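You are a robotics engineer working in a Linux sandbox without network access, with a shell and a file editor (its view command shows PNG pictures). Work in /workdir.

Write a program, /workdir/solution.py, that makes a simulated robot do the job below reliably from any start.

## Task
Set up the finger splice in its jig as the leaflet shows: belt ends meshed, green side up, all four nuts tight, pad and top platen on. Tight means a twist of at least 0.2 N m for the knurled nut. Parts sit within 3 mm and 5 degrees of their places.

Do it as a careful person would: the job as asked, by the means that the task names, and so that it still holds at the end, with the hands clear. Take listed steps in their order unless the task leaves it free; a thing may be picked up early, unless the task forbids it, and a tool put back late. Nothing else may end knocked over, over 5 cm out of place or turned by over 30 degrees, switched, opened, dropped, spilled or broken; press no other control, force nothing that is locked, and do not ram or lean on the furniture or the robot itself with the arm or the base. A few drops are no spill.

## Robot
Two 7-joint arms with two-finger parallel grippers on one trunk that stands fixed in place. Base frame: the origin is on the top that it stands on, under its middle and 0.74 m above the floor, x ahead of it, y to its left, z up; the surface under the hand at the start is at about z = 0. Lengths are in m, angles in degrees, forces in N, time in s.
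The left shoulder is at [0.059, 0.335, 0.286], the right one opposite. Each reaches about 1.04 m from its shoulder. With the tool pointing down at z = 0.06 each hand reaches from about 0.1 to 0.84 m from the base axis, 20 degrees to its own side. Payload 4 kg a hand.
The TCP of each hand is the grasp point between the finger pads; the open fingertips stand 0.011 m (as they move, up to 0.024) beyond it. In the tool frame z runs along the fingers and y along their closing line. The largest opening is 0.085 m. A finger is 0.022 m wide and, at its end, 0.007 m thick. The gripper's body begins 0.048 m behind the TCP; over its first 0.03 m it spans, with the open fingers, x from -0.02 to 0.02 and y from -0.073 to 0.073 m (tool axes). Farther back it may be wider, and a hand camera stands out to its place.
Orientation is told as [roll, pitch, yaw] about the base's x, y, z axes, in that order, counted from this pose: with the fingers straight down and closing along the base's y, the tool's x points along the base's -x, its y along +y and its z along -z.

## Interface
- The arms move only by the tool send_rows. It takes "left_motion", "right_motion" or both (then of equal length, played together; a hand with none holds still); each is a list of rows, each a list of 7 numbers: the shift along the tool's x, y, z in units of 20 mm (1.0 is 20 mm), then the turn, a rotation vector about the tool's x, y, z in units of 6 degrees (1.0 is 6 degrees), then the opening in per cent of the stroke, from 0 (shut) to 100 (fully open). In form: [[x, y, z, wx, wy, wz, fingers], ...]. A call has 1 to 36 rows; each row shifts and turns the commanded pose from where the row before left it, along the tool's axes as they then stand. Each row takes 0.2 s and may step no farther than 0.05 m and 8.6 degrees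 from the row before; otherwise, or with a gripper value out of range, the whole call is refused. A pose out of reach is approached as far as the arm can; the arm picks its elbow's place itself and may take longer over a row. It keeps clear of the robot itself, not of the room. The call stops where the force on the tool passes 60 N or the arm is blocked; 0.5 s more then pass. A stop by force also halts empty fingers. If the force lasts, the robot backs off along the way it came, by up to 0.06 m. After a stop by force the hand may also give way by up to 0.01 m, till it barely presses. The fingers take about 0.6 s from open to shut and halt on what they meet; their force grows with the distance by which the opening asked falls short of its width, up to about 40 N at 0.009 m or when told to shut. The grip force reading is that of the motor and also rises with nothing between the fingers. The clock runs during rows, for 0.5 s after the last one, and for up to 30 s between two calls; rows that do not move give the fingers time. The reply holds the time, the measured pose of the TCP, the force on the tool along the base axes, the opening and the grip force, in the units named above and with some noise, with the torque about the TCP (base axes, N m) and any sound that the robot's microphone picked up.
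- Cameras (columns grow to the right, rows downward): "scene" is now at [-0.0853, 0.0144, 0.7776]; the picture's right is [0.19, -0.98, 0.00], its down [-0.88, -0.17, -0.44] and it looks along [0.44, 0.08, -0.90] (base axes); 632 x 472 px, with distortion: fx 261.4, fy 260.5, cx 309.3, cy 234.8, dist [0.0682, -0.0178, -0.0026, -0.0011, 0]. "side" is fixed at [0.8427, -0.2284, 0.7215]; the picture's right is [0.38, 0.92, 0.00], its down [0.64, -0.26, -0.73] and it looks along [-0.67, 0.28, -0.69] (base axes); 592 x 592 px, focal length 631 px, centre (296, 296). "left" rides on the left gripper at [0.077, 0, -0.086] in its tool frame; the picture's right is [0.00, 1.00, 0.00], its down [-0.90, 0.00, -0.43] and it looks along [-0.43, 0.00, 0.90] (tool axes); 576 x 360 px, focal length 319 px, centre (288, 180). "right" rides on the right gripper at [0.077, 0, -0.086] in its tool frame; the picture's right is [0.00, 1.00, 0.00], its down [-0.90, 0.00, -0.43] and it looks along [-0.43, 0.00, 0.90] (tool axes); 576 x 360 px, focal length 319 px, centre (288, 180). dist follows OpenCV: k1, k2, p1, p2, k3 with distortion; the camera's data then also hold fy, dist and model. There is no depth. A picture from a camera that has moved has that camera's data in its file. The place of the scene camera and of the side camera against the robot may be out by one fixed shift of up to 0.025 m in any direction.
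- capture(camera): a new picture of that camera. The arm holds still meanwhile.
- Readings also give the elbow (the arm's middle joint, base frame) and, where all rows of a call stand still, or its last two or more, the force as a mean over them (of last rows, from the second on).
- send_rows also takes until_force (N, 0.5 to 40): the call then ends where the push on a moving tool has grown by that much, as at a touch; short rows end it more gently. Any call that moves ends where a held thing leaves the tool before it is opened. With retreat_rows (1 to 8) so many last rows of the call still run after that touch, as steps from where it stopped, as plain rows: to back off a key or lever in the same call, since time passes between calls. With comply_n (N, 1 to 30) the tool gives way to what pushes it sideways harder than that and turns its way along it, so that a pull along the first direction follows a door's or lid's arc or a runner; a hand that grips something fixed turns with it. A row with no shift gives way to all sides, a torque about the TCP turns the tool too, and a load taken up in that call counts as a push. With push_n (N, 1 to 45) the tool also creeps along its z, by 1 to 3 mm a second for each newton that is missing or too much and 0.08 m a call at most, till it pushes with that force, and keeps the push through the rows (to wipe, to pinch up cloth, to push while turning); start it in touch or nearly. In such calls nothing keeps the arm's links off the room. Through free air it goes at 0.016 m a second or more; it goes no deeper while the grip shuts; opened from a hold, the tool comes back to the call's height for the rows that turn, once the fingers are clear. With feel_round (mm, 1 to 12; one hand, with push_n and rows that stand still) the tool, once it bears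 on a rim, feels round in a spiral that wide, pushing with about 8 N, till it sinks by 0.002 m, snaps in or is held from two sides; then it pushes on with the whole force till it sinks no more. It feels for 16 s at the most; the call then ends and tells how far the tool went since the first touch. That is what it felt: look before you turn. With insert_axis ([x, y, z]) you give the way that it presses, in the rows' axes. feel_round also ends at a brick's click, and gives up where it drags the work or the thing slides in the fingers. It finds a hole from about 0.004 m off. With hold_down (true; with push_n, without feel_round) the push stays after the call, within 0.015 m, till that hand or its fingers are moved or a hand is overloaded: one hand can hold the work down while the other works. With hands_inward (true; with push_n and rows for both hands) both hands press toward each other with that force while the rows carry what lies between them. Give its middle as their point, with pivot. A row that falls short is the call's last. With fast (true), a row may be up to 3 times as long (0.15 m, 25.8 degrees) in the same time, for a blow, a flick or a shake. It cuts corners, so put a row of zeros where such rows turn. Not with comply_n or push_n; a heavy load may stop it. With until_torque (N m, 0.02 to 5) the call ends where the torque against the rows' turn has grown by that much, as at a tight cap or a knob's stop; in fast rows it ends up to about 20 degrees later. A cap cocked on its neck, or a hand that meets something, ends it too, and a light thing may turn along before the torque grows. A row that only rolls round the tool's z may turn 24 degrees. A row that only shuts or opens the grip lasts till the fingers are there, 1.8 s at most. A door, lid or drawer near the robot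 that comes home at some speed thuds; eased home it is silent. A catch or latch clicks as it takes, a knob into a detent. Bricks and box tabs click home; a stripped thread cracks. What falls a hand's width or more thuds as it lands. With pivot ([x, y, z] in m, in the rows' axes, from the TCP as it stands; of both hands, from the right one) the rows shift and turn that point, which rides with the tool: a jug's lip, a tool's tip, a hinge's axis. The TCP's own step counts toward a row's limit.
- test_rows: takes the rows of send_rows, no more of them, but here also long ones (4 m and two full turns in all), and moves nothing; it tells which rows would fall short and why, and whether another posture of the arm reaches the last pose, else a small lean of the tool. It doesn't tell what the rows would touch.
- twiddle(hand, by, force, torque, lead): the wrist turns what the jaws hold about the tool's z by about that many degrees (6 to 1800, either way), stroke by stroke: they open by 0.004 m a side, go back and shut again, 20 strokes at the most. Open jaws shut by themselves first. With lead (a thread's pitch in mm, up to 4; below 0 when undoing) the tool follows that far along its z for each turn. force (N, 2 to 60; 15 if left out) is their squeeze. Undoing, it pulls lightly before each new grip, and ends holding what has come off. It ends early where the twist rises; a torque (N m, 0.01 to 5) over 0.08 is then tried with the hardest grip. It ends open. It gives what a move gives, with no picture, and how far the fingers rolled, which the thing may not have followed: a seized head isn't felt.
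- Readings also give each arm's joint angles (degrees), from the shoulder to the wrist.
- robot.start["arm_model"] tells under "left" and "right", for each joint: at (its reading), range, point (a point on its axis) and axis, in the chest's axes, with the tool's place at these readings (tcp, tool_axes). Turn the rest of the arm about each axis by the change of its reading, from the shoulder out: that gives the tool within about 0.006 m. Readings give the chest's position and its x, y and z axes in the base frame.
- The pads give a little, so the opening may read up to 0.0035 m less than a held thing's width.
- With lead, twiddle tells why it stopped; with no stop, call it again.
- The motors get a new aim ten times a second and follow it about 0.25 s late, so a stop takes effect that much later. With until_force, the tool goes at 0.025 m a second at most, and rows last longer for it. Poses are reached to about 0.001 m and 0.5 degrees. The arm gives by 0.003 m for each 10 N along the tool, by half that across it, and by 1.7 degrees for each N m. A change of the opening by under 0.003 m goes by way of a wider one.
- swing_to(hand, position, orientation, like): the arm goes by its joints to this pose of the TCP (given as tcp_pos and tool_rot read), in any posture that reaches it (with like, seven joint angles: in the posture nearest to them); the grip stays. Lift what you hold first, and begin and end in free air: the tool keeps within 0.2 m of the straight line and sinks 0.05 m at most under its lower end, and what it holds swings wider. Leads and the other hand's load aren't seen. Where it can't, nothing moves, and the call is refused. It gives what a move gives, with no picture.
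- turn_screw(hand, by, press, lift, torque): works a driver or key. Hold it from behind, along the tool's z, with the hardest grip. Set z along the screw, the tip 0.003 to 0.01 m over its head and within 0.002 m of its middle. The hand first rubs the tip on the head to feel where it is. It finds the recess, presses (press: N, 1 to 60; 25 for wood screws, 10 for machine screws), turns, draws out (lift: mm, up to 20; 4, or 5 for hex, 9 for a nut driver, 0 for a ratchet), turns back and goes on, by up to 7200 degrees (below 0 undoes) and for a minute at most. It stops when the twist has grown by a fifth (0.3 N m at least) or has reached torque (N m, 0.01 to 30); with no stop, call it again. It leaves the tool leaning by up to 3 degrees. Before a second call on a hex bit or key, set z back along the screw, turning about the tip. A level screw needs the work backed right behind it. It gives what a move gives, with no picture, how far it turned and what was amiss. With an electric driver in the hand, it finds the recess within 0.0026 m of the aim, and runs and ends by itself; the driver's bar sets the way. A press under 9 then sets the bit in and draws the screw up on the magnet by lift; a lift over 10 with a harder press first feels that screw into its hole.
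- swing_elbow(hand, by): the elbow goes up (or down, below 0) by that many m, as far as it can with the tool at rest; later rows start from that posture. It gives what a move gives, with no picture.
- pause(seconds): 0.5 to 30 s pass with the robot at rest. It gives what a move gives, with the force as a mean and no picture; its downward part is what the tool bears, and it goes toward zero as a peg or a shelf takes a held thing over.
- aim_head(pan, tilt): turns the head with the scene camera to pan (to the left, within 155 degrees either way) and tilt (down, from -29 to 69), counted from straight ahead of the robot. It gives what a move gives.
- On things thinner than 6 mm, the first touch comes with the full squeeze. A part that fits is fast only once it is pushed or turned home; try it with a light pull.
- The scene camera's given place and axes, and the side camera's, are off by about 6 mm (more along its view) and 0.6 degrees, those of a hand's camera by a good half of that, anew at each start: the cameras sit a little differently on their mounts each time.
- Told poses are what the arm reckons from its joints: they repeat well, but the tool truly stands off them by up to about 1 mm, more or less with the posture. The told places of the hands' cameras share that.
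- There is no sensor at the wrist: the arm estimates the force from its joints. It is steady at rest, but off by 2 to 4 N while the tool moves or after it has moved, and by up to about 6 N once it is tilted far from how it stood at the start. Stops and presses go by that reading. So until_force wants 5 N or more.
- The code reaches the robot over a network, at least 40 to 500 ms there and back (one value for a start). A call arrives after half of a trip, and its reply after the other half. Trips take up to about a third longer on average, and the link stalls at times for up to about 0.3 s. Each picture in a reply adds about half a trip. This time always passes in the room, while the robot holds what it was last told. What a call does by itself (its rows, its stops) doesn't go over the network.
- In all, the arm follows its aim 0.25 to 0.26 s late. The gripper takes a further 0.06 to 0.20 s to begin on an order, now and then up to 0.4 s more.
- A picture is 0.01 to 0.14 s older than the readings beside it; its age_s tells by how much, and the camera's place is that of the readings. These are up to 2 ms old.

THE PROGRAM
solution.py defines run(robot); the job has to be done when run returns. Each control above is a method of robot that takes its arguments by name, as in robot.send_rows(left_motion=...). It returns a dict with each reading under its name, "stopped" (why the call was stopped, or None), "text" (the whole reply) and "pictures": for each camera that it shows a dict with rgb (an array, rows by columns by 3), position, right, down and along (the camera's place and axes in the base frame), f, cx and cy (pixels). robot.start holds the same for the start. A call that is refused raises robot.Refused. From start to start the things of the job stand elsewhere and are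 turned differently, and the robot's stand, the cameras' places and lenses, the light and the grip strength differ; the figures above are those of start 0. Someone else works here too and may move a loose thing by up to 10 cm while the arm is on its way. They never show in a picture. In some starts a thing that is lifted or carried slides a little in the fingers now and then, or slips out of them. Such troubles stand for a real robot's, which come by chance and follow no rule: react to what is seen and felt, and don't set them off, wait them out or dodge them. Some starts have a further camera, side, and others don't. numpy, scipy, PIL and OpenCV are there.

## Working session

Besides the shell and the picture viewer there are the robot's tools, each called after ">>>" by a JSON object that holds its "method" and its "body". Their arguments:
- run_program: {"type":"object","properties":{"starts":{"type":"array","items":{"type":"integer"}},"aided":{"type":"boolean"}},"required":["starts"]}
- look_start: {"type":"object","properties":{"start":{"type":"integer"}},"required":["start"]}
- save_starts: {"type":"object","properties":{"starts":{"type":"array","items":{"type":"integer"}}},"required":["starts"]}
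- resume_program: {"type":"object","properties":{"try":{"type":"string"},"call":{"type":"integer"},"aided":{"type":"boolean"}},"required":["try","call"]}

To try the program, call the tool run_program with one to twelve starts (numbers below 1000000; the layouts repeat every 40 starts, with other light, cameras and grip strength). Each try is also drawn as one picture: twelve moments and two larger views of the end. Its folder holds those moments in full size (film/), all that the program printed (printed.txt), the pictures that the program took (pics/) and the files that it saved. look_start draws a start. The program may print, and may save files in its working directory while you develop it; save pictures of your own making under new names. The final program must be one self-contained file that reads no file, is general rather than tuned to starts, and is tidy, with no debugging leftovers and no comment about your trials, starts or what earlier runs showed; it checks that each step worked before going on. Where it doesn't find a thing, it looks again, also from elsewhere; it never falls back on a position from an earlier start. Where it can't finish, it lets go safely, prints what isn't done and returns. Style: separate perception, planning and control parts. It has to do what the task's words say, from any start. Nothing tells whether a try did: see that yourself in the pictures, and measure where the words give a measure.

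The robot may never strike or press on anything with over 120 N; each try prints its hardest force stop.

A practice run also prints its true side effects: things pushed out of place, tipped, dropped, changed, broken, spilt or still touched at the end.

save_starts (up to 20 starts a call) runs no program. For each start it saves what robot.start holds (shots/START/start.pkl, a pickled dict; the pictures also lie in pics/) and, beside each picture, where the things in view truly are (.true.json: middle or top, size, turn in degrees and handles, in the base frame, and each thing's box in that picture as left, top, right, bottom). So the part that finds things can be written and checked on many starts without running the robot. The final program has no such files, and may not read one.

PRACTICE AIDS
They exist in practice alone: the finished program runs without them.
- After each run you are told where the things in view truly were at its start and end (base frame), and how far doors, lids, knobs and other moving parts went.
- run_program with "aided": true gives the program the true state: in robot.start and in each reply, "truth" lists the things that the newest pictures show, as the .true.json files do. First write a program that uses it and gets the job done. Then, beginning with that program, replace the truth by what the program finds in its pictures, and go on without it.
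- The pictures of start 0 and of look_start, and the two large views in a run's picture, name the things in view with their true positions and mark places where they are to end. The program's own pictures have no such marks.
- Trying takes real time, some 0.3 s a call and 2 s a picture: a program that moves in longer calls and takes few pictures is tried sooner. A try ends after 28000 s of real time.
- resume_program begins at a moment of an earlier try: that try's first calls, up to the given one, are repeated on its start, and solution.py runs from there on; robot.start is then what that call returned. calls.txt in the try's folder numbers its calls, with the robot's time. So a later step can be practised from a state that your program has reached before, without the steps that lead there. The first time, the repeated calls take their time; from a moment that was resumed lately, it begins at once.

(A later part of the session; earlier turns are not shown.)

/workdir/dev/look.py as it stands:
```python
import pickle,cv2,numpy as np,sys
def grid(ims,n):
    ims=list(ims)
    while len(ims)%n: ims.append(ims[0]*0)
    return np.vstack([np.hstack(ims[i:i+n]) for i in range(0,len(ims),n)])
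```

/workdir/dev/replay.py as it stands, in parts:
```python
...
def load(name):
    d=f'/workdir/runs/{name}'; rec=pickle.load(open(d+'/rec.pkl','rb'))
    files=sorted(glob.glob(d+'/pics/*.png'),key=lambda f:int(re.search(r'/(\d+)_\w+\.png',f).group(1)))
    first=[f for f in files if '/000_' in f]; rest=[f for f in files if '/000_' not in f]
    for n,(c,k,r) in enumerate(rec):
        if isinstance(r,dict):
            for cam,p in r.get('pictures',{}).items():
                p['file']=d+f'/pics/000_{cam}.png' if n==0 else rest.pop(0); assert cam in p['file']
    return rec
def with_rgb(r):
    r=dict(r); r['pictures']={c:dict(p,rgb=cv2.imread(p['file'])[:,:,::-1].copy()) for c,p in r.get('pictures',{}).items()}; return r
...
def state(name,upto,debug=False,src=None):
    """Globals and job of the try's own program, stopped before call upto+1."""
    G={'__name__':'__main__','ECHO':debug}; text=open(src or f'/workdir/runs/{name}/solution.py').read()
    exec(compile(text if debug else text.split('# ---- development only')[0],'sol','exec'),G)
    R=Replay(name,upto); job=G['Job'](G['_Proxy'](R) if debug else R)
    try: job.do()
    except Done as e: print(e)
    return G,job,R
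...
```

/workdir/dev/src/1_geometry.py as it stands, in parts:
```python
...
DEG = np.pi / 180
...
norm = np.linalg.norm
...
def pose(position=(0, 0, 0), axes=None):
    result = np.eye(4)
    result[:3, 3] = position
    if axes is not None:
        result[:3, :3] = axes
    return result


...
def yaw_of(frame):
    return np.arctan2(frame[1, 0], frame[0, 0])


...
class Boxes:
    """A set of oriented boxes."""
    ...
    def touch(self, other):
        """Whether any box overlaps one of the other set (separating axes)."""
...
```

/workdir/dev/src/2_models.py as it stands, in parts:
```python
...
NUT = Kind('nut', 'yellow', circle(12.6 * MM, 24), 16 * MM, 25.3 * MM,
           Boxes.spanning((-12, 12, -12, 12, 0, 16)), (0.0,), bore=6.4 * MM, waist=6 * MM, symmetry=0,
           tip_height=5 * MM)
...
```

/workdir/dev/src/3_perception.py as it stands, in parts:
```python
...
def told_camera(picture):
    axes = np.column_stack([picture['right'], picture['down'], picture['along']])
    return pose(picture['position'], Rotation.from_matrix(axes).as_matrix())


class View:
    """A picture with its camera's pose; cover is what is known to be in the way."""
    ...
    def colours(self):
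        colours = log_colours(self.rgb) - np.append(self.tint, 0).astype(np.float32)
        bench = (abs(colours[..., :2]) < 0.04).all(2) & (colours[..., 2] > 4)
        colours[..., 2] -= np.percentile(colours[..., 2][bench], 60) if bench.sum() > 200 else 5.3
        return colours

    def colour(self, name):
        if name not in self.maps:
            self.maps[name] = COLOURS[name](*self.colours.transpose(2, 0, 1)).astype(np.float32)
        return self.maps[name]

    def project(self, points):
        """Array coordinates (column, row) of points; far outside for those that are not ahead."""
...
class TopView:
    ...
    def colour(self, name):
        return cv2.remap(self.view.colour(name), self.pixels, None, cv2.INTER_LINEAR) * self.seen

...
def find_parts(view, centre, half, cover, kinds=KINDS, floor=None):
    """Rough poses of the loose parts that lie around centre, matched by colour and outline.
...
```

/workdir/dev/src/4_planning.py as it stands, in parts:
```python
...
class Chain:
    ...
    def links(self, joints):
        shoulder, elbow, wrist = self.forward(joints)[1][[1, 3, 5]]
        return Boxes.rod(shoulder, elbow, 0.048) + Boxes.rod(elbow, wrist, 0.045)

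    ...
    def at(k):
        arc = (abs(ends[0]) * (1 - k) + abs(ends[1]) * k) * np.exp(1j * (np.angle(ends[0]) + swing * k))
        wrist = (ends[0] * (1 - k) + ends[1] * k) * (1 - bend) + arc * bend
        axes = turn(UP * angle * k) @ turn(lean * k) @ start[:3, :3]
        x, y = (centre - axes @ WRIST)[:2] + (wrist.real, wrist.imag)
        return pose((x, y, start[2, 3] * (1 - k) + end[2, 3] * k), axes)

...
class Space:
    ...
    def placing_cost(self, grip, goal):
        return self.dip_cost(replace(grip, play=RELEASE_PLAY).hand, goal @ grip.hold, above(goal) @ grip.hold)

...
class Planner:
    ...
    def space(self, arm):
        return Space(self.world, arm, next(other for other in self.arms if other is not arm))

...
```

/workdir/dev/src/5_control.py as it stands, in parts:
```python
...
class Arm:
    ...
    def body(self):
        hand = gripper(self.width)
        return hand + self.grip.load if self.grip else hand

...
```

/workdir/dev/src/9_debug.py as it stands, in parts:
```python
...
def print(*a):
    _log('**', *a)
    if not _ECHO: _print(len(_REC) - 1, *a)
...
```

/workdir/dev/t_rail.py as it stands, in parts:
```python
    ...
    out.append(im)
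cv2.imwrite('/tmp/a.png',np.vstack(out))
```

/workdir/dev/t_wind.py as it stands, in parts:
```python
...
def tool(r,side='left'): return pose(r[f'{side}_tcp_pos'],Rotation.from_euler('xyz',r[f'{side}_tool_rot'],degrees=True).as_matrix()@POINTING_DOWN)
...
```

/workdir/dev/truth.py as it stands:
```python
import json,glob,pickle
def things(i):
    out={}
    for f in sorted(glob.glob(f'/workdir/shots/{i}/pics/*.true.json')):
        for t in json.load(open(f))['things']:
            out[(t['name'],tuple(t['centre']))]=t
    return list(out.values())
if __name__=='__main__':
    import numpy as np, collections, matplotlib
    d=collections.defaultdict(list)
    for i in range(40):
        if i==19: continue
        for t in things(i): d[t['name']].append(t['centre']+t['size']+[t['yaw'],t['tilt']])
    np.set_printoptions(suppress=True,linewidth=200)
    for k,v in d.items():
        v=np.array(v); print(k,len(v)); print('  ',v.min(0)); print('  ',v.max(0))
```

```bash
cd /workdir/dev; cat > /tmp/t.py <<'E'
from lib import *
import replay
G,job,R=replay.state('012_start2',97)
arm=[a for a in job.arms if a.grip][0]
print(arm.joints/DEG, G['yaw_of'](arm.tool)/DEG, arm.tool[:3,3], 'jig', job.world.jig[:3,3], yaw_of(job.world.jig)/DEG, 'limits',arm.chain.limits/DEG)
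S=job.planner.space(arm)
seat=job.world.seats[2]; goal=job.world.jig@seat.pose
print(S.placing_cost(arm.grip,goal), S.placing_cost(G['grips_of'](G['BELT'],20*DEG)[0],goal),S.placing_cost(G['grips_of'](G['BELT'],20*DEG)[1],goal), arm.grip.hold, G['grips_of'](G['BELT'],20*DEG)[1].hold)
rec=R.rec
for n in range(85,100): print(n,rec[n][0], rec[n][2]['text'][-200:] if rec[n][0]=='test_rows' else '')
G,job,R=replay.state('012_start33',9)
print(job.world.jig[:3,3],yaw_of(job.world.jig)/DEG,job.world.leaflet[:3,3],yaw_of(job.world.leaflet)/DEG)
for n in range(1,10): print(n,R.rec[n][0], R.rec[n][2]['text'][-200:] if R.rec[n][0]=='test_rows' else '')
for a in job.arms: print(a.parked,a.joints/DEG,a.tool[:3,3])
a=job.arms[1]; S=job.planner.space(a)
print(a.body.at(a.tool).touch(S.solid),a.body.at(a.tool).touch(S.leaflet),a.chain.links(a.joints).touch(S.leaflet))
print([ (t['name'],t['centre'],t['yaw']) for t in things(33)])
E
PYTHONPATH=. python3 /tmp/t.py
```

```text
Traceback (most recent call last):
  File "/tmp/t.py", line 1, in <module>
    from lib import *
  File "/workdir/dev/lib.py", line 3, in <module>
    for _f in sorted(glob.glob('/workdir/dev/src/[1-6]*.py')): exec(compile(open(_f).read(),_f,'exec'))
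                                                               ~~~~^^^^^^^^^^^^^^^^^^^^^^^^^^^^^^^^^^^^
  File "/workdir/dev/src/1_geometry.py", line 13, in <module>
    import cv2
ModuleNotFoundError: No module named 'cv2'
```

```bash
cd /workdir/dev; echo $PYTHONPATH; python3 /tmp/t.py 2>&1 | head -3; python3 - < /tmp/t.py
```

```text
Traceback (most recent call last):
  File "/tmp/t.py", line 1, in <module>
    from lib import *
replay ends at 98: swing_elbow
[  65.1   23.    39.6  140.9    6.6   30.3 -122.4] 89.7 [0.27 0.29 0.09] jig [0.32 0.03 0.  ] 89.79795787001376 limits [[-175.  175.]
 [-126.  126.]
 [-175.  175.]
 [   2.  145.]
 [-175.  175.]
 [-117.  117.]
 [-175.  175.]]
inf 0.03719978346684518 0.3402585264057274 [[-0.94 -0.01 -0.34  0.03]
 [-0.01  1.   -0.    0.  ]
 [ 0.34 -0.   -0.94  0.02]
 [ 0.    0.    0.    1.  ]] [[ 0.94 -0.    0.34  0.02]
 [-0.   -1.   -0.    0.  ]
 [ 0.34  0.   -0.94  0.02]
 [ 0.    0.    0.    1.  ]]
85 test_rows every row is in reach
86 send_rows 
87 capture 
88 swing_elbow 
89 test_rows every row is in reach
90 send_rows 
91 send_rows 
92 capture 
93 send_rows 
94 send_rows 
95 send_rows 
96 send_rows 
97 capture 
98 swing_elbow 
99 swing_elbow Traceback (most recent call last):
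  File "<stdin>", line 11, in <module>
  File "/workdir/dev/replay.py", line 32, in state
    try: job.do()
         ~~~~~~^^
  File "sol", line 1296, in do
  File "sol", line 1370, in get_bearings
  File "sol", line 1391, in measure_camera
Trouble: the right camera did not make out the jig
```

```bash
cd /workdir/dev; sed -i 's/except Done as e: print(e)/except (Done,G["Trouble"],G["GivingUp"]) as e: print(e)/' replay.py; sed -i '3,10d' /tmp/t.py;  python3 - < /tmp/t.py
```

```text
the right camera did not make out the jig
[0.57 0.04 0.  ] 0.0 [ 0.49 -0.18  0.  ] -88.0
1 send_rows 
2 send_rows 
3 swing_elbow 
4 test_rows every row is in reach
5 send_rows 
6 send_rows 
7 test_rows every row is in reach
8 send_rows 
9 capture 
True [-25.9  27.1  63.6  80.1 -24.1  87.2  22.8] [0.25 0.74 0.33]
True [-27.9  25.6  59.5  80.3 -22.   86.4  21.2] [ 0.25 -0.74  0.33]
False False False
[('lower platen', [0.487, 0.204, 0.005], -5.0), ('fingered belt end', [0.87, 0.082, 0.017], -180.0), ('fingered belt end', [0.87, 0.008, 0.017], -180.0), ('clamp bar', [0.635, -0.11, 0.005], -15.0), ('clamp bar', [0.148, -0.076, 0.005], 88.0), ('silicone pad', [0.27, -0.04, 0.015], 180.0), ('top platen', [0.294, 0.084, 0.019], 56.0), ('knurled nut', [0.753, -0.112, 0.008], -20.0), ('knurled nut', [0.621, 0.193, 0.008], 18.0), ('knurled nut', [0.38, 0.19, 0.008], -59.0), ('knurled nut', [0.277, 0.222, 0.008], -125.0), ('leaflet', [0.506, -0.289, 0.133], -178.0)]
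```

```bash
cd /workdir/dev; grep -n "\*\*" ../runs/012_start{0,5,9,8,16,1}/log.txt | cut -c1-170 | cut -d/ -f3- | head -70
```

```text
012_start0/log.txt:23: 50    91   ** Trying again: the lower platen slipped out of the right hand.
012_start0/log.txt:48: 82   129   ** DEV: does not lie true
012_start0/log.txt:167:238   414   ** Trying again: the nut slipped out of the left hand.
012_start0/log.txt:183:260   426   ** Trying again: no nut stayed where it was seen.
012_start0/log.txt:199:282   439   ** Trying again: no nut stayed where it was seen.
012_start0/log.txt:215:304   452   ** Trying again: no nut stayed where it was seen.
012_start0/log.txt:231:326   465   ** Trying again: no nut stayed where it was seen.
012_start0/log.txt:247:348   478   ** Trying again: no nut stayed where it was seen.
012_start0/log.txt:263:370   491   ** Trying again: no nut stayed where it was seen.
012_start0/log.txt:271:380   501   ** Trying again: the nut is not between the fingers.
012_start0/log.txt:273:384   510  ** Stopped, as the nut could not be put in its place. Not done: nut not in place, nut not in place, nut not in place, pad not in
012_start5/log.txt:74:118   181   ** DEV: does not lie true
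012_start5/log.txt:305:409  1012   ** Trying again: no nut stayed where it was seen.
012_start5/log.txt:343:464  1064   ** Trying again: no nut stayed where it was seen.
012_start5/log.txt:381:519  1115   ** Trying again: no nut stayed where it was seen.
012_start5/log.txt:419:574  1168   ** Trying again: no nut stayed where it was seen.
012_start5/log.txt:457:629  1222   ** Trying again: no nut stayed where it was seen.
012_start5/log.txt:495:684  1275   ** Trying again: no nut stayed where it was seen.
012_start5/log.txt:533:739  1329   ** Trying again: no nut stayed where it was seen.
012_start5/log.txt:571:794  1384   ** Trying again: no nut stayed where it was seen.
012_start5/log.txt:572:794  1384  ** Stopped, as the nut could not be put in its place. Not done: nut not in place, pad not in place, top platen not in place, nut
012_start9/log.txt:83:120   186   ** DEV: does not lie true
012_start9/log.txt:111:152   227   ** Trying again: the clamp bar slipped out of the right hand.
012_start9/log.txt:254:334   780   ** Trying again: no nut stayed where it was seen.
012_start9/log.txt:265:352   806   ** Trying again: the nut slipped out of the right hand.
012_start9/log.txt:356:479  1100   ** Trying again: the nut did not go into its place.
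012_start9/log.txt:406:545  1171   ** Trying again: the nut did not go into its place.
012_start9/log.txt:460:629  1324   ** Trying again: the nut did not go into its place.
012_start9/log.txt:510:697  1402   ** Trying again: the nut did not go into its place.
012_start9/log.txt:560:766  1482   ** Trying again: the nut did not go into its place.
012_start9/log.txt:616:858  1640   ** Trying again: the nut did not go into its place.
012_start9/log.txt:656:912  1701  ** Traceback (most recent call last):
012_start9/log.txt:667:    try: r = f(*a, **k)
012_start9/log.txt:686:    stopped = self.read(self.robot.send_rows(**motion, **options))['stopped']
012_start8/log.txt:71:114   190   ** DEV: does not lie true
012_start8/log.txt:97:144   234   ** Trying again: the clamp bar is not between the fingers.
012_start8/log.txt:310:397  1033   ** Trying again: the nut did not go into its place.
012_start8/log.txt:371:495  1219   ** Trying again: the nut did not go into its place.
012_start8/log.txt:423:562  1297   ** Trying again: the nut did not go into its place.
012_start8/log.txt:486:657  1476   ** Trying again: the nut did not go into its place.
012_start8/log.txt:544:735  1593   ** Trying again: the nut did not go into its place.
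012_start8/log.txt:581:795  1700  ** Traceback (most recent call last):
012_start8/log.txt:592:    try: r = f(*a, **k)
012_start8/log.txt:604:    try: r = f(*a, **k)
012_start8/log.txt:610:    try: r = f(*a, **k)
012_start8/log.txt:616:    stopped = self.read(self.robot.send_rows(**motion, **options))['stopped']
012_start16/log.txt:277:364   920   ** Trying again: the nut did not go into its place.
012_start16/log.txt:310:410   983   ** Trying again: there is no nut on the stud.
012_start16/log.txt:315:414   987   ** Trying again: there is no nut on the stud.
012_start16/log.txt:320:418   990   ** Trying again: there is no nut on the stud.
012_start16/log.txt:325:422   993   ** Trying again: there is no nut on the stud.
012_start16/log.txt:329:425   995   ** Trying again: there is no nut on the stud.
012_start16/log.txt:333:428   997   ** Trying again: there is no nut on the stud.
012_start16/log.txt:337:431   999   ** Trying again: there is no nut on the stud.
012_start16/log.txt:338:435  1009  ** Stopped, as the nut could not be put in its place. Not done: pad not in place, top platen not in place, nut not tight, nut n
012_start1/log.txt:88:142   205   ** DEV: does not lie true
012_start1/log.txt:292:388   955   ** Trying again: the nut did not go into its place.
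012_start1/log.txt:351:482  1128   ** Trying again: the nut did not go into its place.
012_start1/log.txt:376:517  1177   ** Trying again: there is no nut on the stud.
012_start1/log.txt:381:521  1181   ** Trying again: there is no nut on the stud.
012_start1/log.txt:386:525  1184   ** Trying again: there is no nut on the stud.
012_start1/log.txt:390:528  1185   ** Trying again: there is no nut on the stud.
012_start1/log.txt:394:531  1187   ** Trying again: there is no nut on the stud.
012_start1/log.txt:398:534  1189   ** Trying again: there is no nut on the stud.
012_start1/log.txt:399:538  1201  ** Stopped, as the nut could not be put in its place. Not done: pad not in place, top platen not in place, nut not tight, nut no
```

```bash
cd /workdir/dev; sed -n '158,176p' ../runs/012_start0/log.txt | cut -c1-220; sed -n '286,306p' ../runs/012_start5/log.txt | cut -c1-240; sed -n '232,270p' ../runs/012_start9/log.txt | cut -c1-240; python3 t_calls.py 012_start0 230 240 | cut -c1-220
```

```text
221   386   nut_on = 0.53
223   388  fill ===== nut real 544
225   391   plan_now = left seat [333.7 396.7  -0.    0.   -0.   -0. ] lean 0 play 0.007 at [ 0.  0. 29.] legs 1 [ 41.  24. -20. 126.  14.  33. 171.]
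228   400   note = 0.17 [('nut', 334, 395, 0)]
230   402   plan_now = left seat [334.4 395.9  -0.    0.   -0.   -0. ] lean 0 play 0.007 at [ 0.  0. 29.] legs 1 [ -0.  19.  17. 134. -11.  29.  -4.]
232   407   feel = False [-0.7 -0.6  0.6]
233   407   best_fit = [ 0.1  0.1  0.   0.  -0.  -0. ] 0.91 40
236   411   shut = True 0.0252
237   412   feel = False [ 0.3 -0.1  0.8]
238   414   ** Trying again: the nut slipped out of the left hand.
240   416   feel = False [ 0.2 -0.3  0.1]
241   416   note = 0.2 [('nut', 338, 358, 0, 6)]
242   416   plan_now = left seat [338.1 358.8   0.    0.    0.    0. ] lean 0 play 0.007 at [ 0.  0. 29.] legs 1 [  0.  18.  17. 134. -11.  29.  -4.]
244   418   note = 0.17 [('nut', 338, 357, 0, 6)]
245   418   plan_now = left seat [338.5 357.6   0.    0.    0.    0. ] lean 0 play 0.007 at [ 0.  0. 29.] legs 1 [  7.  18.  17. 134. -11.  29. -12.]
247   420   note = 0.17 [('nut', 338, 357, 0, 6)]
248   420   plan_now = left seat [338.6 357.9   0.    0.    0.    0. ] lean 0 play 0.007 at [ 0.  0. 29.] legs 1 [  7.  18.  16. 134. -11.  29. -12.]
250   421   note = 0.17 [('nut', 338, 358, 0, 6)]
251   421   plan_now = left seat [338.5 358.5   0.    0.    0.    0. ] lean 0 play 0.007 at [ 0.  0. 29.] legs 1 [  7.  18.  17. 134. -11.  29. -12.]
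382   986   plan_now = right seat [ 351.9 -707.     0.     0.     0.     0. ] lean 0 play 0.007 at [ 0.  0. 29.] legs 1 [-45.  20.  29.  80. -10.  82.   9.]
384   990   note = 0.17 []
384   990   plan_now = none
387   992   note = 0.3 [('pad', 340, -330, 12), ('top p', 205, -443, 0)]
387   992   plan_now = none
390   995   note = 0.7 [('pad', 340, -330, 12), ('top p', 205, -443, 0), ('nut', 374, -709, 0, 19), ('nut', 349, -706, 0, 19)]
391   995   plan_now = right seat [ 349.4 -707.     0.     0.     0.     0. ] lean 0 play 0.007 at [ 0.  0. 29.] legs 1 [-46.  20.  28.  80.  -9.  83.   9.]
393   999   note = 0.17 []
393   999   plan_now = none
396  1001   note = 0.3 [('pad', 340, -330, 12), ('top p', 205, -443, 0)]
396  1001   plan_now = none
399  1004   note = 0.7 [('pad', 340, -330, 12), ('top p', 205, -443, 0), ('nut', 351, -706, 0, 19), ('nut', 379, -709, 0, 19)]
400  1004   plan_now = right seat [ 351.9 -707.     0.     0.     0.     0. ] lean 0 play 0.007 at [ 0.  0. 29.] legs 1 [-46.  20.  28.  79.  -9.  83.   9.]
402  1007   note = 0.17 []
402  1007   plan_now = none
405  1009   note = 0.3 [('pad', 340, -330, 12), ('top p', 205, -443, 0)]
405  1009   plan_now = none
408  1012   note = 0.7 [('pad', 340, -330, 12), ('top p', 205, -443, 0), ('nut', 351, -706, 0, 19), ('nut', 379, -709, 0, 19)]
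409  1012   plan_now = right seat [ 351.9 -707.     0.     0.     0.     0. ] lean 0 play 0.007 at [ 0.  0. 29.] legs 1 [-46.  20.  29.  80.  -9.  83.   9.]
409  1012   ** Trying again: no nut stayed where it was seen.
410  1012   plan_now = right seat [ 351.9 -707.     0.     0.     0.     0. ] lean 0 play 0.007 at [ 0.  0. 29.] legs 1 [-46.  20.  29.  80.  -9.  83.   9.]
286   685   best_fit = [-0.   0.  -1.6 -0.   0.  -0. ] 0.93 41
286   685   nut_on = 0.42
287   686  fill ===== nut real 934
290   689   plan_now = right FETCH [ 169.7 -384.2    0.     0.     0.     0. ] lean 30 play 0.007 at [ 6. -2. 32.] legs 1 [ 46.  23.  27. 127. -18.  34. -66.]
292   695   note = 0.17 [('nut', 169, -383, 0)]
298   708     > test_rows ["left hand would fall short: row 23, 24 (row 23: the arm would meet the robot's body; short by 0.009 m and 1.0 degrees; another posture of the arm reaches the last pose)"]
299   708   plan_now = right FETCH [ 169.6 -383.3    0.     0.     0.     0. ] lean 40 play 0.007 at [ 8.  2. 31.] legs 1 [-59.  19.  10.  79.  -4.  82.   3.]
301   713   note = 0.17 [('nut', 169, -382, 0)]
305   723     > test_rows ["left hand would fall short: row 23, 24 (row 23: the arm would meet the robot's body; short by 0.009 m and 1.0 degrees; another posture of the arm reaches the last pose)"]
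306   723   plan_now = right FETCH [ 169.8 -382.1    0.     0.     0.    -0. ] lean 40 play 0.007 at [ 8.  2. 31.] legs 1 [-56.  19.  14.  79.  -5.  82.   5.]
308   728   note = 0.17 [('nut', 170, -382, 0)]
312   737     > test_rows ["left hand would fall short: row 23, 24 (row 23: the arm would meet the robot's body; short by 0.009 m and 1.0 degrees; another posture of the arm reaches the last pose)"]
313   737   plan_now = right FETCH [ 170.  -382.7    0.     0.     0.    -0. ] lean 40 play 0.007 at [ 8.  2. 31.] legs 1 [-57.  20.  12.  79.  -4.  82.   4.]
315   742   note = 0.17 [('nut', 170, -382, 0)]
319   752     > test_rows ["left hand would fall short: row 23, 24 (row 23: the arm would meet the robot's body; short by 0.007 m and 1.0 degrees; another posture of the arm reaches the last pose)"]
320   752   plan_now = right FETCH [ 170.3 -382.5    0.     0.     0.    -0. ] lean 40 play 0.007 at [ 8.  2. 31.] legs 1 [-56.  19.  14.  80.  -5.  82.   5.]
322   757   note = 0.17 [('nut', 170, -382, 0)]
326   766     > test_rows ["left hand would fall short: row 23, 24 (row 23: the arm would meet the robot's body; short by 0.009 m and 1.0 degrees; another posture of the arm reaches the last pose)"]
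327   766   plan_now = right FETCH [ 170.  -382.5    0.     0.     0.    -0. ] lean 40 play 0.007 at [ 8.  2. 31.] legs 1 [-57.  19.  12.  79.  -4.  82.   4.]
329   771   note = 0.17 [('nut', 170, -382, 0)]
333   780     > test_rows ["left hand would fall short: row 23, 24 (row 23: the arm would meet the robot's body; short by 0.009 m and 1.0 degrees; another posture of the arm reaches the last pose)"]
334   780   plan_now = right FETCH [ 170.1 -382.5    0.     0.     0.    -0. ] lean 40 play 0.007 at [ 8.  2. 31.] legs 1 [-57.  19.  13.  79.  -5.  82.   5.]
334   780   ** Trying again: no nut stayed where it was seen.
336   780     > test_rows ["left hand would fall short: row 23, 24 (row 23: the arm would meet the robot's body; short by 0.009 m and 1.0 degrees; another posture of the arm reaches the last pose)"]
337   780   plan_now = right FETCH [ 170.1 -382.5    0.     0.     0.    -0. ] lean 30 play 0.007 at [ 6. -2. 32.] legs 1 [-57.  19.  13.  79.  -5.  82.   5.]
339   790   note = 0.17 [('nut', 170, -382, 0)]
342   792   plan_now = right FETCH [ 170.3 -382.3    0.     0.     0.    -0. ] lean 30 play 0.007 at [ 6. -2. 32.] legs 1 [-35.  27. -20. 135.  12.  50. 170.]
344   798   feel = False [-0.1 -0.  -0.1]
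345   798   best_fit = [-0.1 -0.1  0.  -0.  -0.   0. ] 1.0 44
347   801   shut = True 0.0256
348   802   feel = False [-0.4  0.   0.5]
350   804   fit_held = [-0.5 -0.2  0.   0.   0.3  0. ] 0.86 31
352   806     > send_rows ['stopped in row 9 (right hand): the held thing left the tool; the commanded pose is now the measured one']
352   806   ** Trying again: the nut slipped out of the right hand.
354   808   note = 0.2 []
355   810   plan_now = none
358   814   note = 0.3 [('top p', 413, -472, 0, 5), ('pad', 390, -578, 12, 16), ('nut', 198, -251, 0, 5)]
361   820   plan_now = left seat [ 198.5 -251.9    0.     0.     0.     0. ] lean 0 play 0.007 at [ 0.  0. 29.] legs 1 [-64.  19.   2.  79.  -1.  82.   1.]
363   828   note = 0.17 [('nut', 196, -251, 0)]
{'left': array([ 77.2,  -1.3, -86.7]), 'right': array([ 77.2,   0.3, -86.1])}
231 send   403.5 [ 334.6  395.8   98.8    0.     0.1 -149.9] rows 2 asked [-1.21 -0.09  0.27 -0.   -0.1  -0.1 ] err [ 0.21 -0.11 -0.47] F [2.2 0.  0.8] w 0.0391  
232 send   407.1 [ 333.7  395.3   31.9    0.     0.  -150.4] rows 15 asked [ -0.21   0.11 -67.53  -0.    -0.1   -0.1 ] err [-0.69 -0.61  0.63] F [1.5 0.1 1.5] w 0.0391 9 
233   look       [ 333.93  392.58   31.85    0.08    0.19 -150.41]
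234 send   408.3 [ 334.7  396.7   29.1    0.     0.  -149.9] rows 2 asked [ 0.76  0.73 -2.63  0.    0.    0.4 ] err [ 0.02  3.39 -0.12] F [0.1 1.7 0.8] w 0.0391  
235 send   409.3 [ 334.7  395.6   29.2    0.     0.  -149.9] rows 2 asked [-0.25 -0.67  0.17 -0.    0.   -0.1 ] err [ 0.25 -0.43 -0.07] F [ 1.8  1.1 -0.3] w 0.0391  
236 send   410.9 [ 334.7  395.6   29.1    0.     0.  -149.9] rows 3 asked [0. 0. 0. 0. 0. 0.] err [ 0.   0.  -0.1] F [ 1.3 -0.8  0.3] w 0.0252  
237 send   412.2 [ 335.   395.5   41.9    0.     0.  -149.9] rows 4 asked [ 0.  0. 12.  0.  0.  0.] err [ 0.3 -0.1  0.8] F [ 0.7  0.1 -1.1] w 0.0252 18 
238 send   413.6 [ 333.9  396.5   98.8    0.    -0.1 -149.9] rows 4 asked [-0.55  0.53 57.37 -0.    0.   -0.1 ] err [-0.55  0.47 -0.47] F [ 0.2 -0.3 -0.5] w 0.0  
239 send   415.2 [ 334.1  396.5   98.9    0.     0.  -149.9] rows 3 asked [0. 0. 0. 0. 0. 0.] err [0.2 0.  0.1] F [ 0.1 -0.6 -0.4] w 0.0101  
240 send   416.2 [ 334.3  396.2  100.1    0.     0.  -149.9] rows 2 asked [0.  0.  1.1 0.  0.  0. ] err [ 0.2 -0.3  0.1] F [ 0.2 -0.2 -0.5] w 0.0101 20 
```

```bash
cd /workdir/dev; cat > show.py <<'E'
"""show.py scale cols RUN:call ... -> /tmp/a.png"""
from lib import *
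import replay
k=float(sys.argv[1]); cols=int(sys.argv[2]); ims=[]; cache={}
for a in sys.argv[3:]:
    name,n=a.split(':'); rec=cache.setdefault(name,None) or replay.load(name); cache[name]=rec
    c,kw,r=rec[int(n)]; im=cv2.imread(r['pictures'][kw['camera']]['file']); f=k*576/im.shape[1] if im.shape[0]==360 else k*360/im.shape[0]
    im=cv2.resize(im,None,fx=f,fy=f,interpolation=cv2.INTER_CUBIC); t=np.zeros((int(360*k+.5),int(576*k+.5),3),np.uint8); t[:im.shape[0],:im.shape[1]]=im[:t.shape[0],:t.shape[1]]
    cv2.putText(t,a,(5,15),0,.5,(255,0,0),1); ims.append(t)
while len(ims)%cols: ims.append(ims[0]*0)
cv2.imwrite('/tmp/a.png',np.vstack([np.hstack(ims[i:i+cols]) for i in range(0,len(ims),cols)]))
E
python3 show.py 1.3 2 012_start0:228 012_start0:244 012_start5:384 012_start5:390 012_start9:354 012_start9:363
```

```text
(no output)
```

View /tmp/a.png

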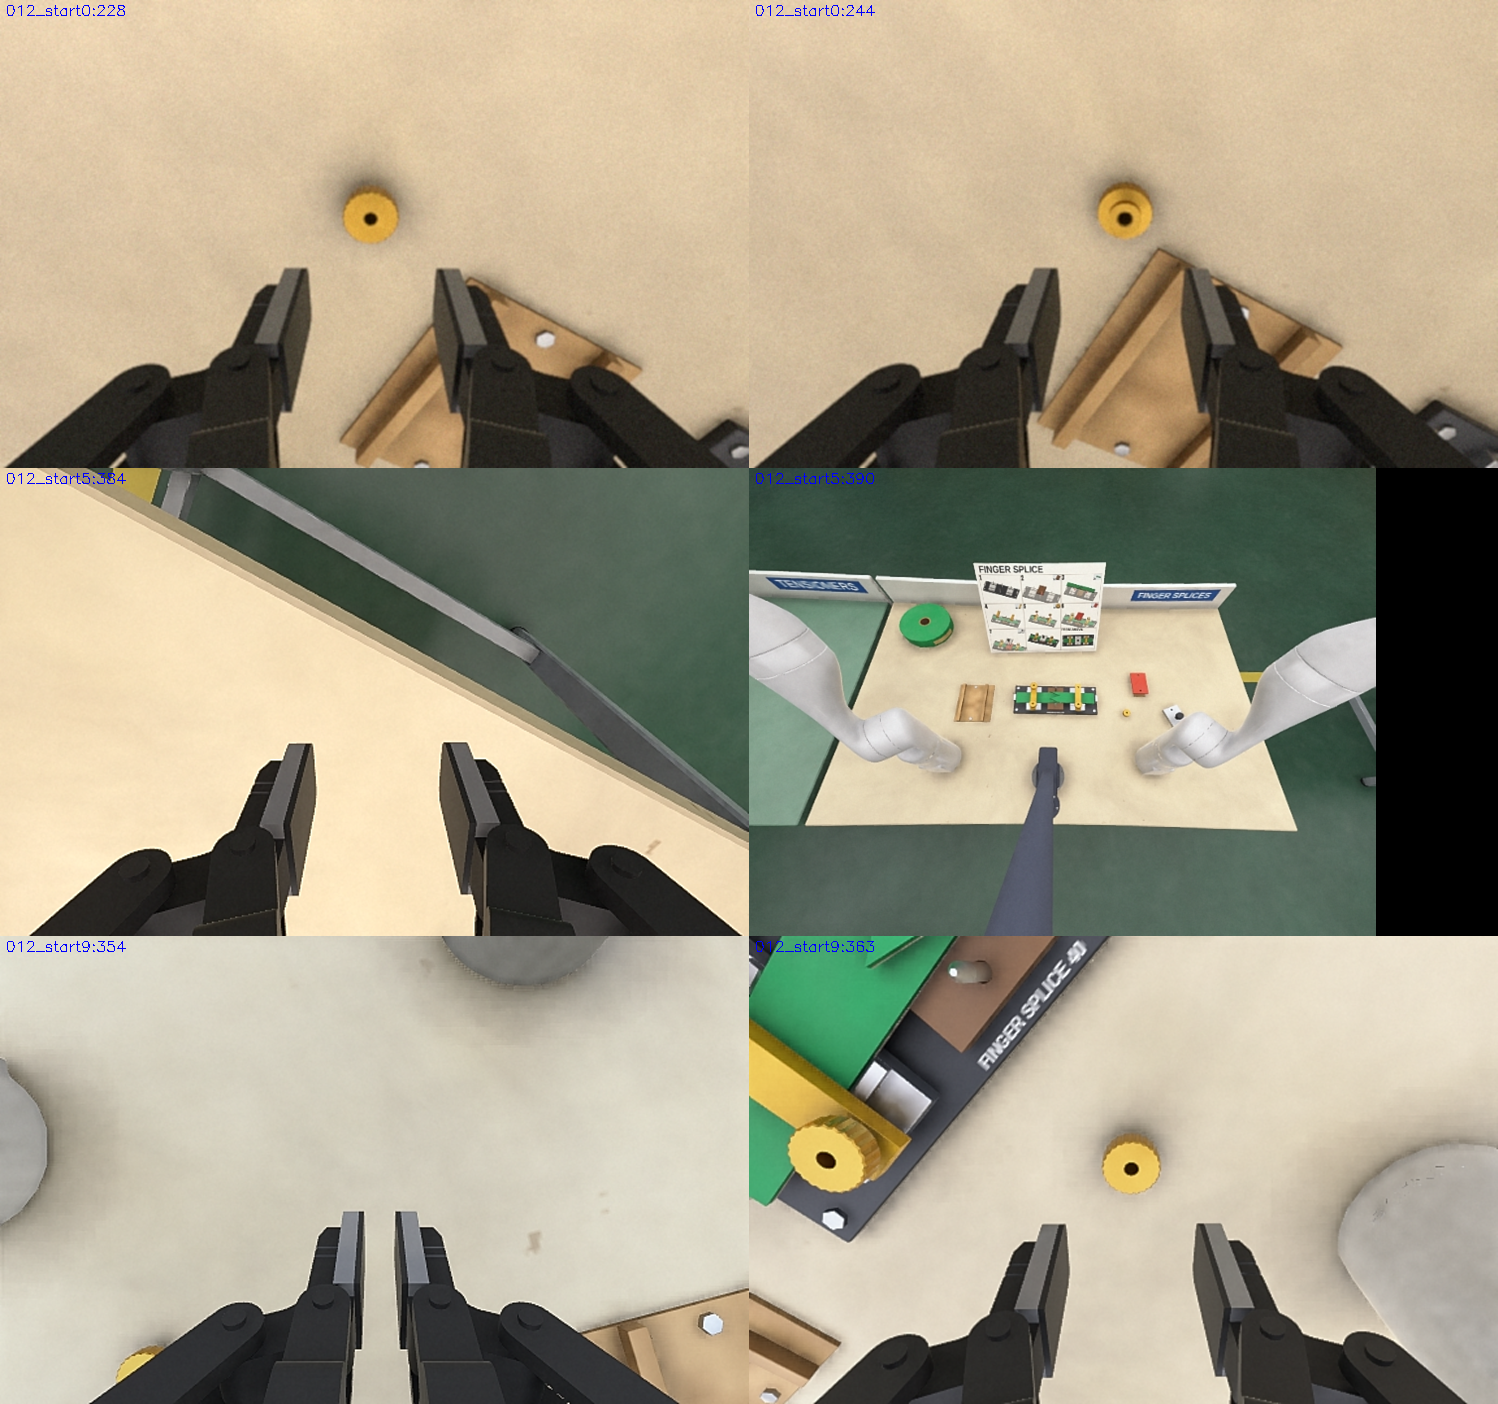

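```bash
cd /workdir/dev; grep -n "note =" ../runs/012_start5/log.txt | head -3 | cut -c1-420; python3 - <<'E'
from lib import *
import replay
rec=replay.load('012_start5'); p=replay.with_rgb(rec[390][2])['pictures']['scene']
v=View(p,told_camera(p)); X=np.array([[.221,-.272,.01]]); q=v.project(X)[0]; print(q,v.tint)
c,r=np.rint(q).astype(int)
print(v.colour('yellow')[r-7:r+8,c-7:c+8].round(1))
print(v.colours[r-3:r+4,c,:])
print([(p.kind.name,p.pose[:3,3]) for p in find_parts(v,X[0],.1,Boxes(),[NUT])])
rec=replay.load('012_start0'); ims=[]
for n in (244,):
    im=cv2.imread(rec[n][2]['pictures']['left']['file']); ims.append(cv2.resize(im[130:200,255:325],None,fx=8,fy=8,interpolation=cv2.INTER_CUBIC))
for n in range(370,384):
    if rec[n][0]=='capture': print(n,rec[n][2]['pictures']['left']['file'])
im=cv2.imread(rec[380][2]['pictures']['left']['file']) ; ims.append(cv2.resize(im[170:310,218:358],None,fx=4,fy=4,interpolation=cv2.INTER_CUBIC))
ims.append(cv2.resize(p['rgb'][r-35:r+35,c-35:c+35,::-1],None,fx=8,fy=8,interpolation=cv2.INTER_CUBIC))
cv2.imwrite('/tmp/a.png',np.hstack(ims))
E
```

```text
11: 34    62  note = 0.6 [('lower', 531, -277, 0, 17), ('belt ', 296, 267, 14, 15), ('belt ', 224, 269, 14, 15), ('clamp', 405, -70, 0, 15), ('clamp', 403, 367, 0, 17), ('nut', 29, 149, 0, 13), ('nut', 224, 419, 0, 16), ('pad', 337, -326, 12, 16)]
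15: 40    79   note = 0.17 [('pad', 337, -326, 12, 16), ('lower', 532, -277, 0)]
34: 67   115   note = 0.17 [('belt ', 296, 267, 14, 15), ('clamp', 403, 367, 0, 17), ('nut', 224, 419, 0, 16), ('belt ', 218, 271, 14), ('nut', 364, 346, 0)]
[387.3  244.18] [ 0.06 -0.16]
[[0.  0.  0.  0.  0.  0.  0.  0.  0.  0.  0.  0.  0.  0.  0. ]
 [0.  0.  0.  0.  0.  0.  0.  0.  0.  0.  0.  0.  0.  0.  0. ]
 [0.  0.  0.  0.  0.  0.  0.  0.  0.  0.  0.  0.  0.  0.  0. ]
 [0.  0.  0.  0.  0.  0.  0.  0.  0.  0.  0.  0.  0.  0.  0. ]
 [0.  0.  0.  0.  0.  0.  0.  0.  0.  0.  0.  0.  0.  0.  0. ]
 [0.  0.  0.  0.  0.  0.  0.  0.  0.  0.  0.  0.  0.  0.  0. ]
 [0.  0.  0.  0.  0.  0.  0.  0.  0.  0.  0.  0.  0.  0.  0. ]
 [0.5 0.4 0.1 0.  0.  0.  0.  0.  0.  0.  0.  0.  0.  0.  0. ]
 [1.  1.  0.8 0.1 0.  0.  0.  0.  0.  0.  0.  0.  0.  0.  0. ]
 [1.  1.  1.  0.4 0.  0.  0.  0.  0.  0.  0.  0.  0.  0.  0. ]
 [1.  1.  1.  0.5 0.  0.  0.  0.  0.  0.  0.  0.  0.  0.  0. ]
 [1.  1.  0.8 0.2 0.  0.  0.  0.  0.  0.  0.  0.  0.  0.  0. ]
 [0.7 0.6 0.3 0.  0.  0.  0.  0.  0.  0.  0.  0.  0.  0.  0. ]
 [0.  0.  0.  0.  0.  0.  0.  0.  0.  0.  0.  0.  0.  0.  0. ]
 [0.  0.  0.  0.  0.  0.  0.  0.  0.  0.  0.  0.  0.  0.  0. ]]
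[[-0.01  0.    0.03]
 [-0.01 -0.    0.03]
 [-0.01 -0.    0.02]
 [-0.01 -0.    0.02]
 [-0.   -0.    0.01]
 [ 0.01 -0.   -0.01]
 [ 0.01 -0.01 -0.02]]
[]
373 /workdir/runs/012_start0/pics/412_left.png
376 /workdir/runs/012_start0/pics/415_left.png
380 /workdir/runs/012_start0/pics/419_left.png
```

View /tmp/a.png

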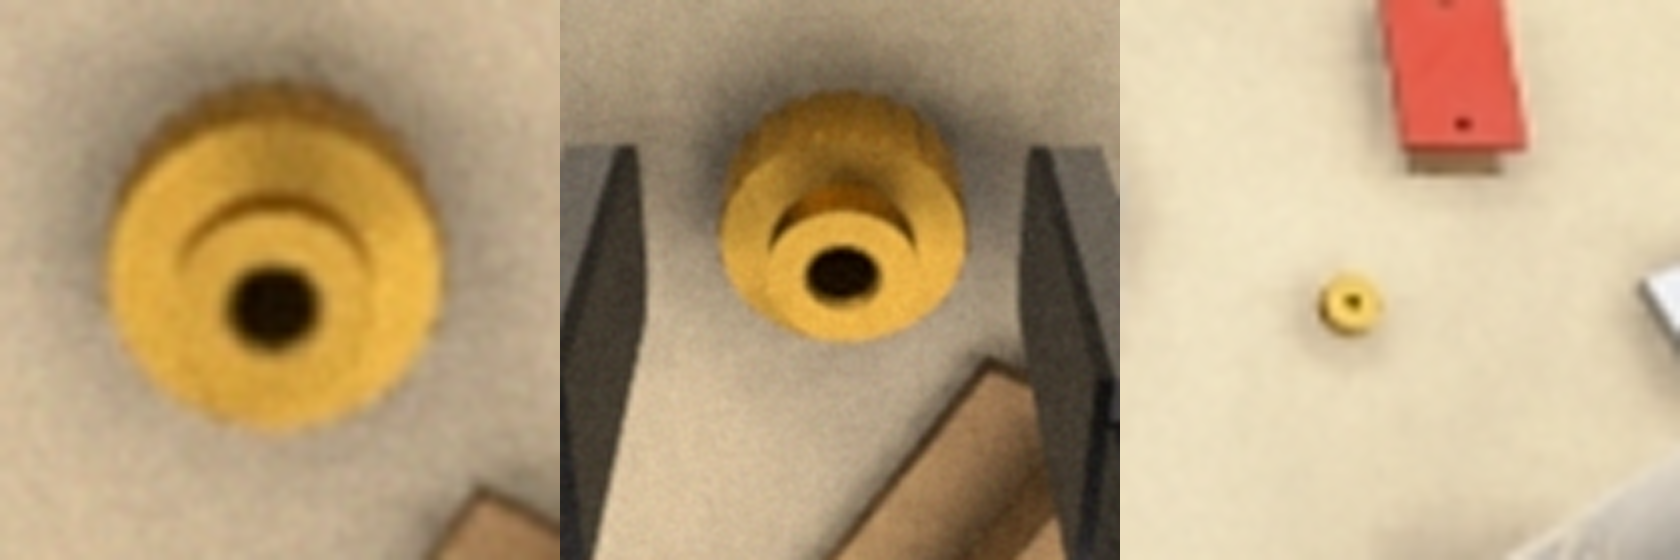

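```bash
cd /workdir/dev; python3 - <<'E'
from lib import *
import replay,lib,glob,os
log=[]
bp=lib.best_place
def spy(*a,**k):
    r=bp(*a,**k); log.append(r); return r
lib.best_place=spy
for f in sorted(glob.glob('/workdir/runs/012_*')):
    name=os.path.basename(f); i=int(name.split('start')[1]); rec=replay.load(name)
    n=[n for n,(c,k,r) in enumerate(rec) if c=='capture' and k['camera']=='scene'][0]
    p=replay.with_rgb(rec[n][2])['pictures']['scene']; v=View(p,told_camera(p)); log.clear()
    find_parts(v,np.array([.35,0,0]),.75,Boxes(),[NUT])
    nuts=[np.array(t['centre']) for t in things(i) if t['name']=='knurled nut']
    res=[max([s for s,q,_ in log if q is not None and norm((q-c)[:2])<.04],default=0) for c in nuts]
    other=[round(s,2) for s,q,_ in log if s>.3 and all(norm((q-c)[:2])>.04 for c in nuts)]
    print(i,np.round(res,2),other)
E
```

```text
0 [0.68 0.65 0.69 0.72] [0.37, 0.63, 0.62, 0.74, 0.69, 0.68, 0.52]
1 [0.74 0.72 0.74 0.75] [0.74, 0.71, 0.77, 0.31, 0.31, 0.69, 0.67, 0.76]
16 [0.65 0.56 0.63 0.65] [0.65, 0.74, 0.37, 0.35]
2 [0.64 0.63 0.66 0.57] [0.34, 0.64, 0.64, 0.73, 0.34, 0.38, 0.67, 0.49]
22 [0.67 0.68 0.69 0.64] [0.33, 0.72, 0.7, 0.65, 0.4, 0.68, 0.68, 0.51, 0.37]
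3 [0.82 0.83 0.81 0.81] [0.38, 0.72, 0.71, 0.78, 0.68, 0.67, 0.74]
33 [0.45 0.55 0.62 0.66] [0.57, 0.65, 0.62, 0.61, 0.63, 0.64, 0.73]
4 [0.47 0.52 0.57 0.65] [0.68, 0.67, 0.75, 0.68, 0.65, 0.69]
5 [0.55 0.63 0.54 0.52] [0.34, 0.33, 0.66, 0.64, 0.7, 0.3, 0.57, 0.58, 0.66]
7 [0.68 0.53 0.56 0.62] [0.35, 0.61, 0.63, 0.72, 0.38, 0.39, 0.69, 0.63, 0.71]
8 [0.48 0.47 0.52 0.64] [0.46, 0.67, 0.65, 0.77, 0.44]
9 [0.54 0.57 0.44 0.52] [0.4, 0.38, 0.64, 0.63, 0.6, 0.69, 0.67, 0.8]
```

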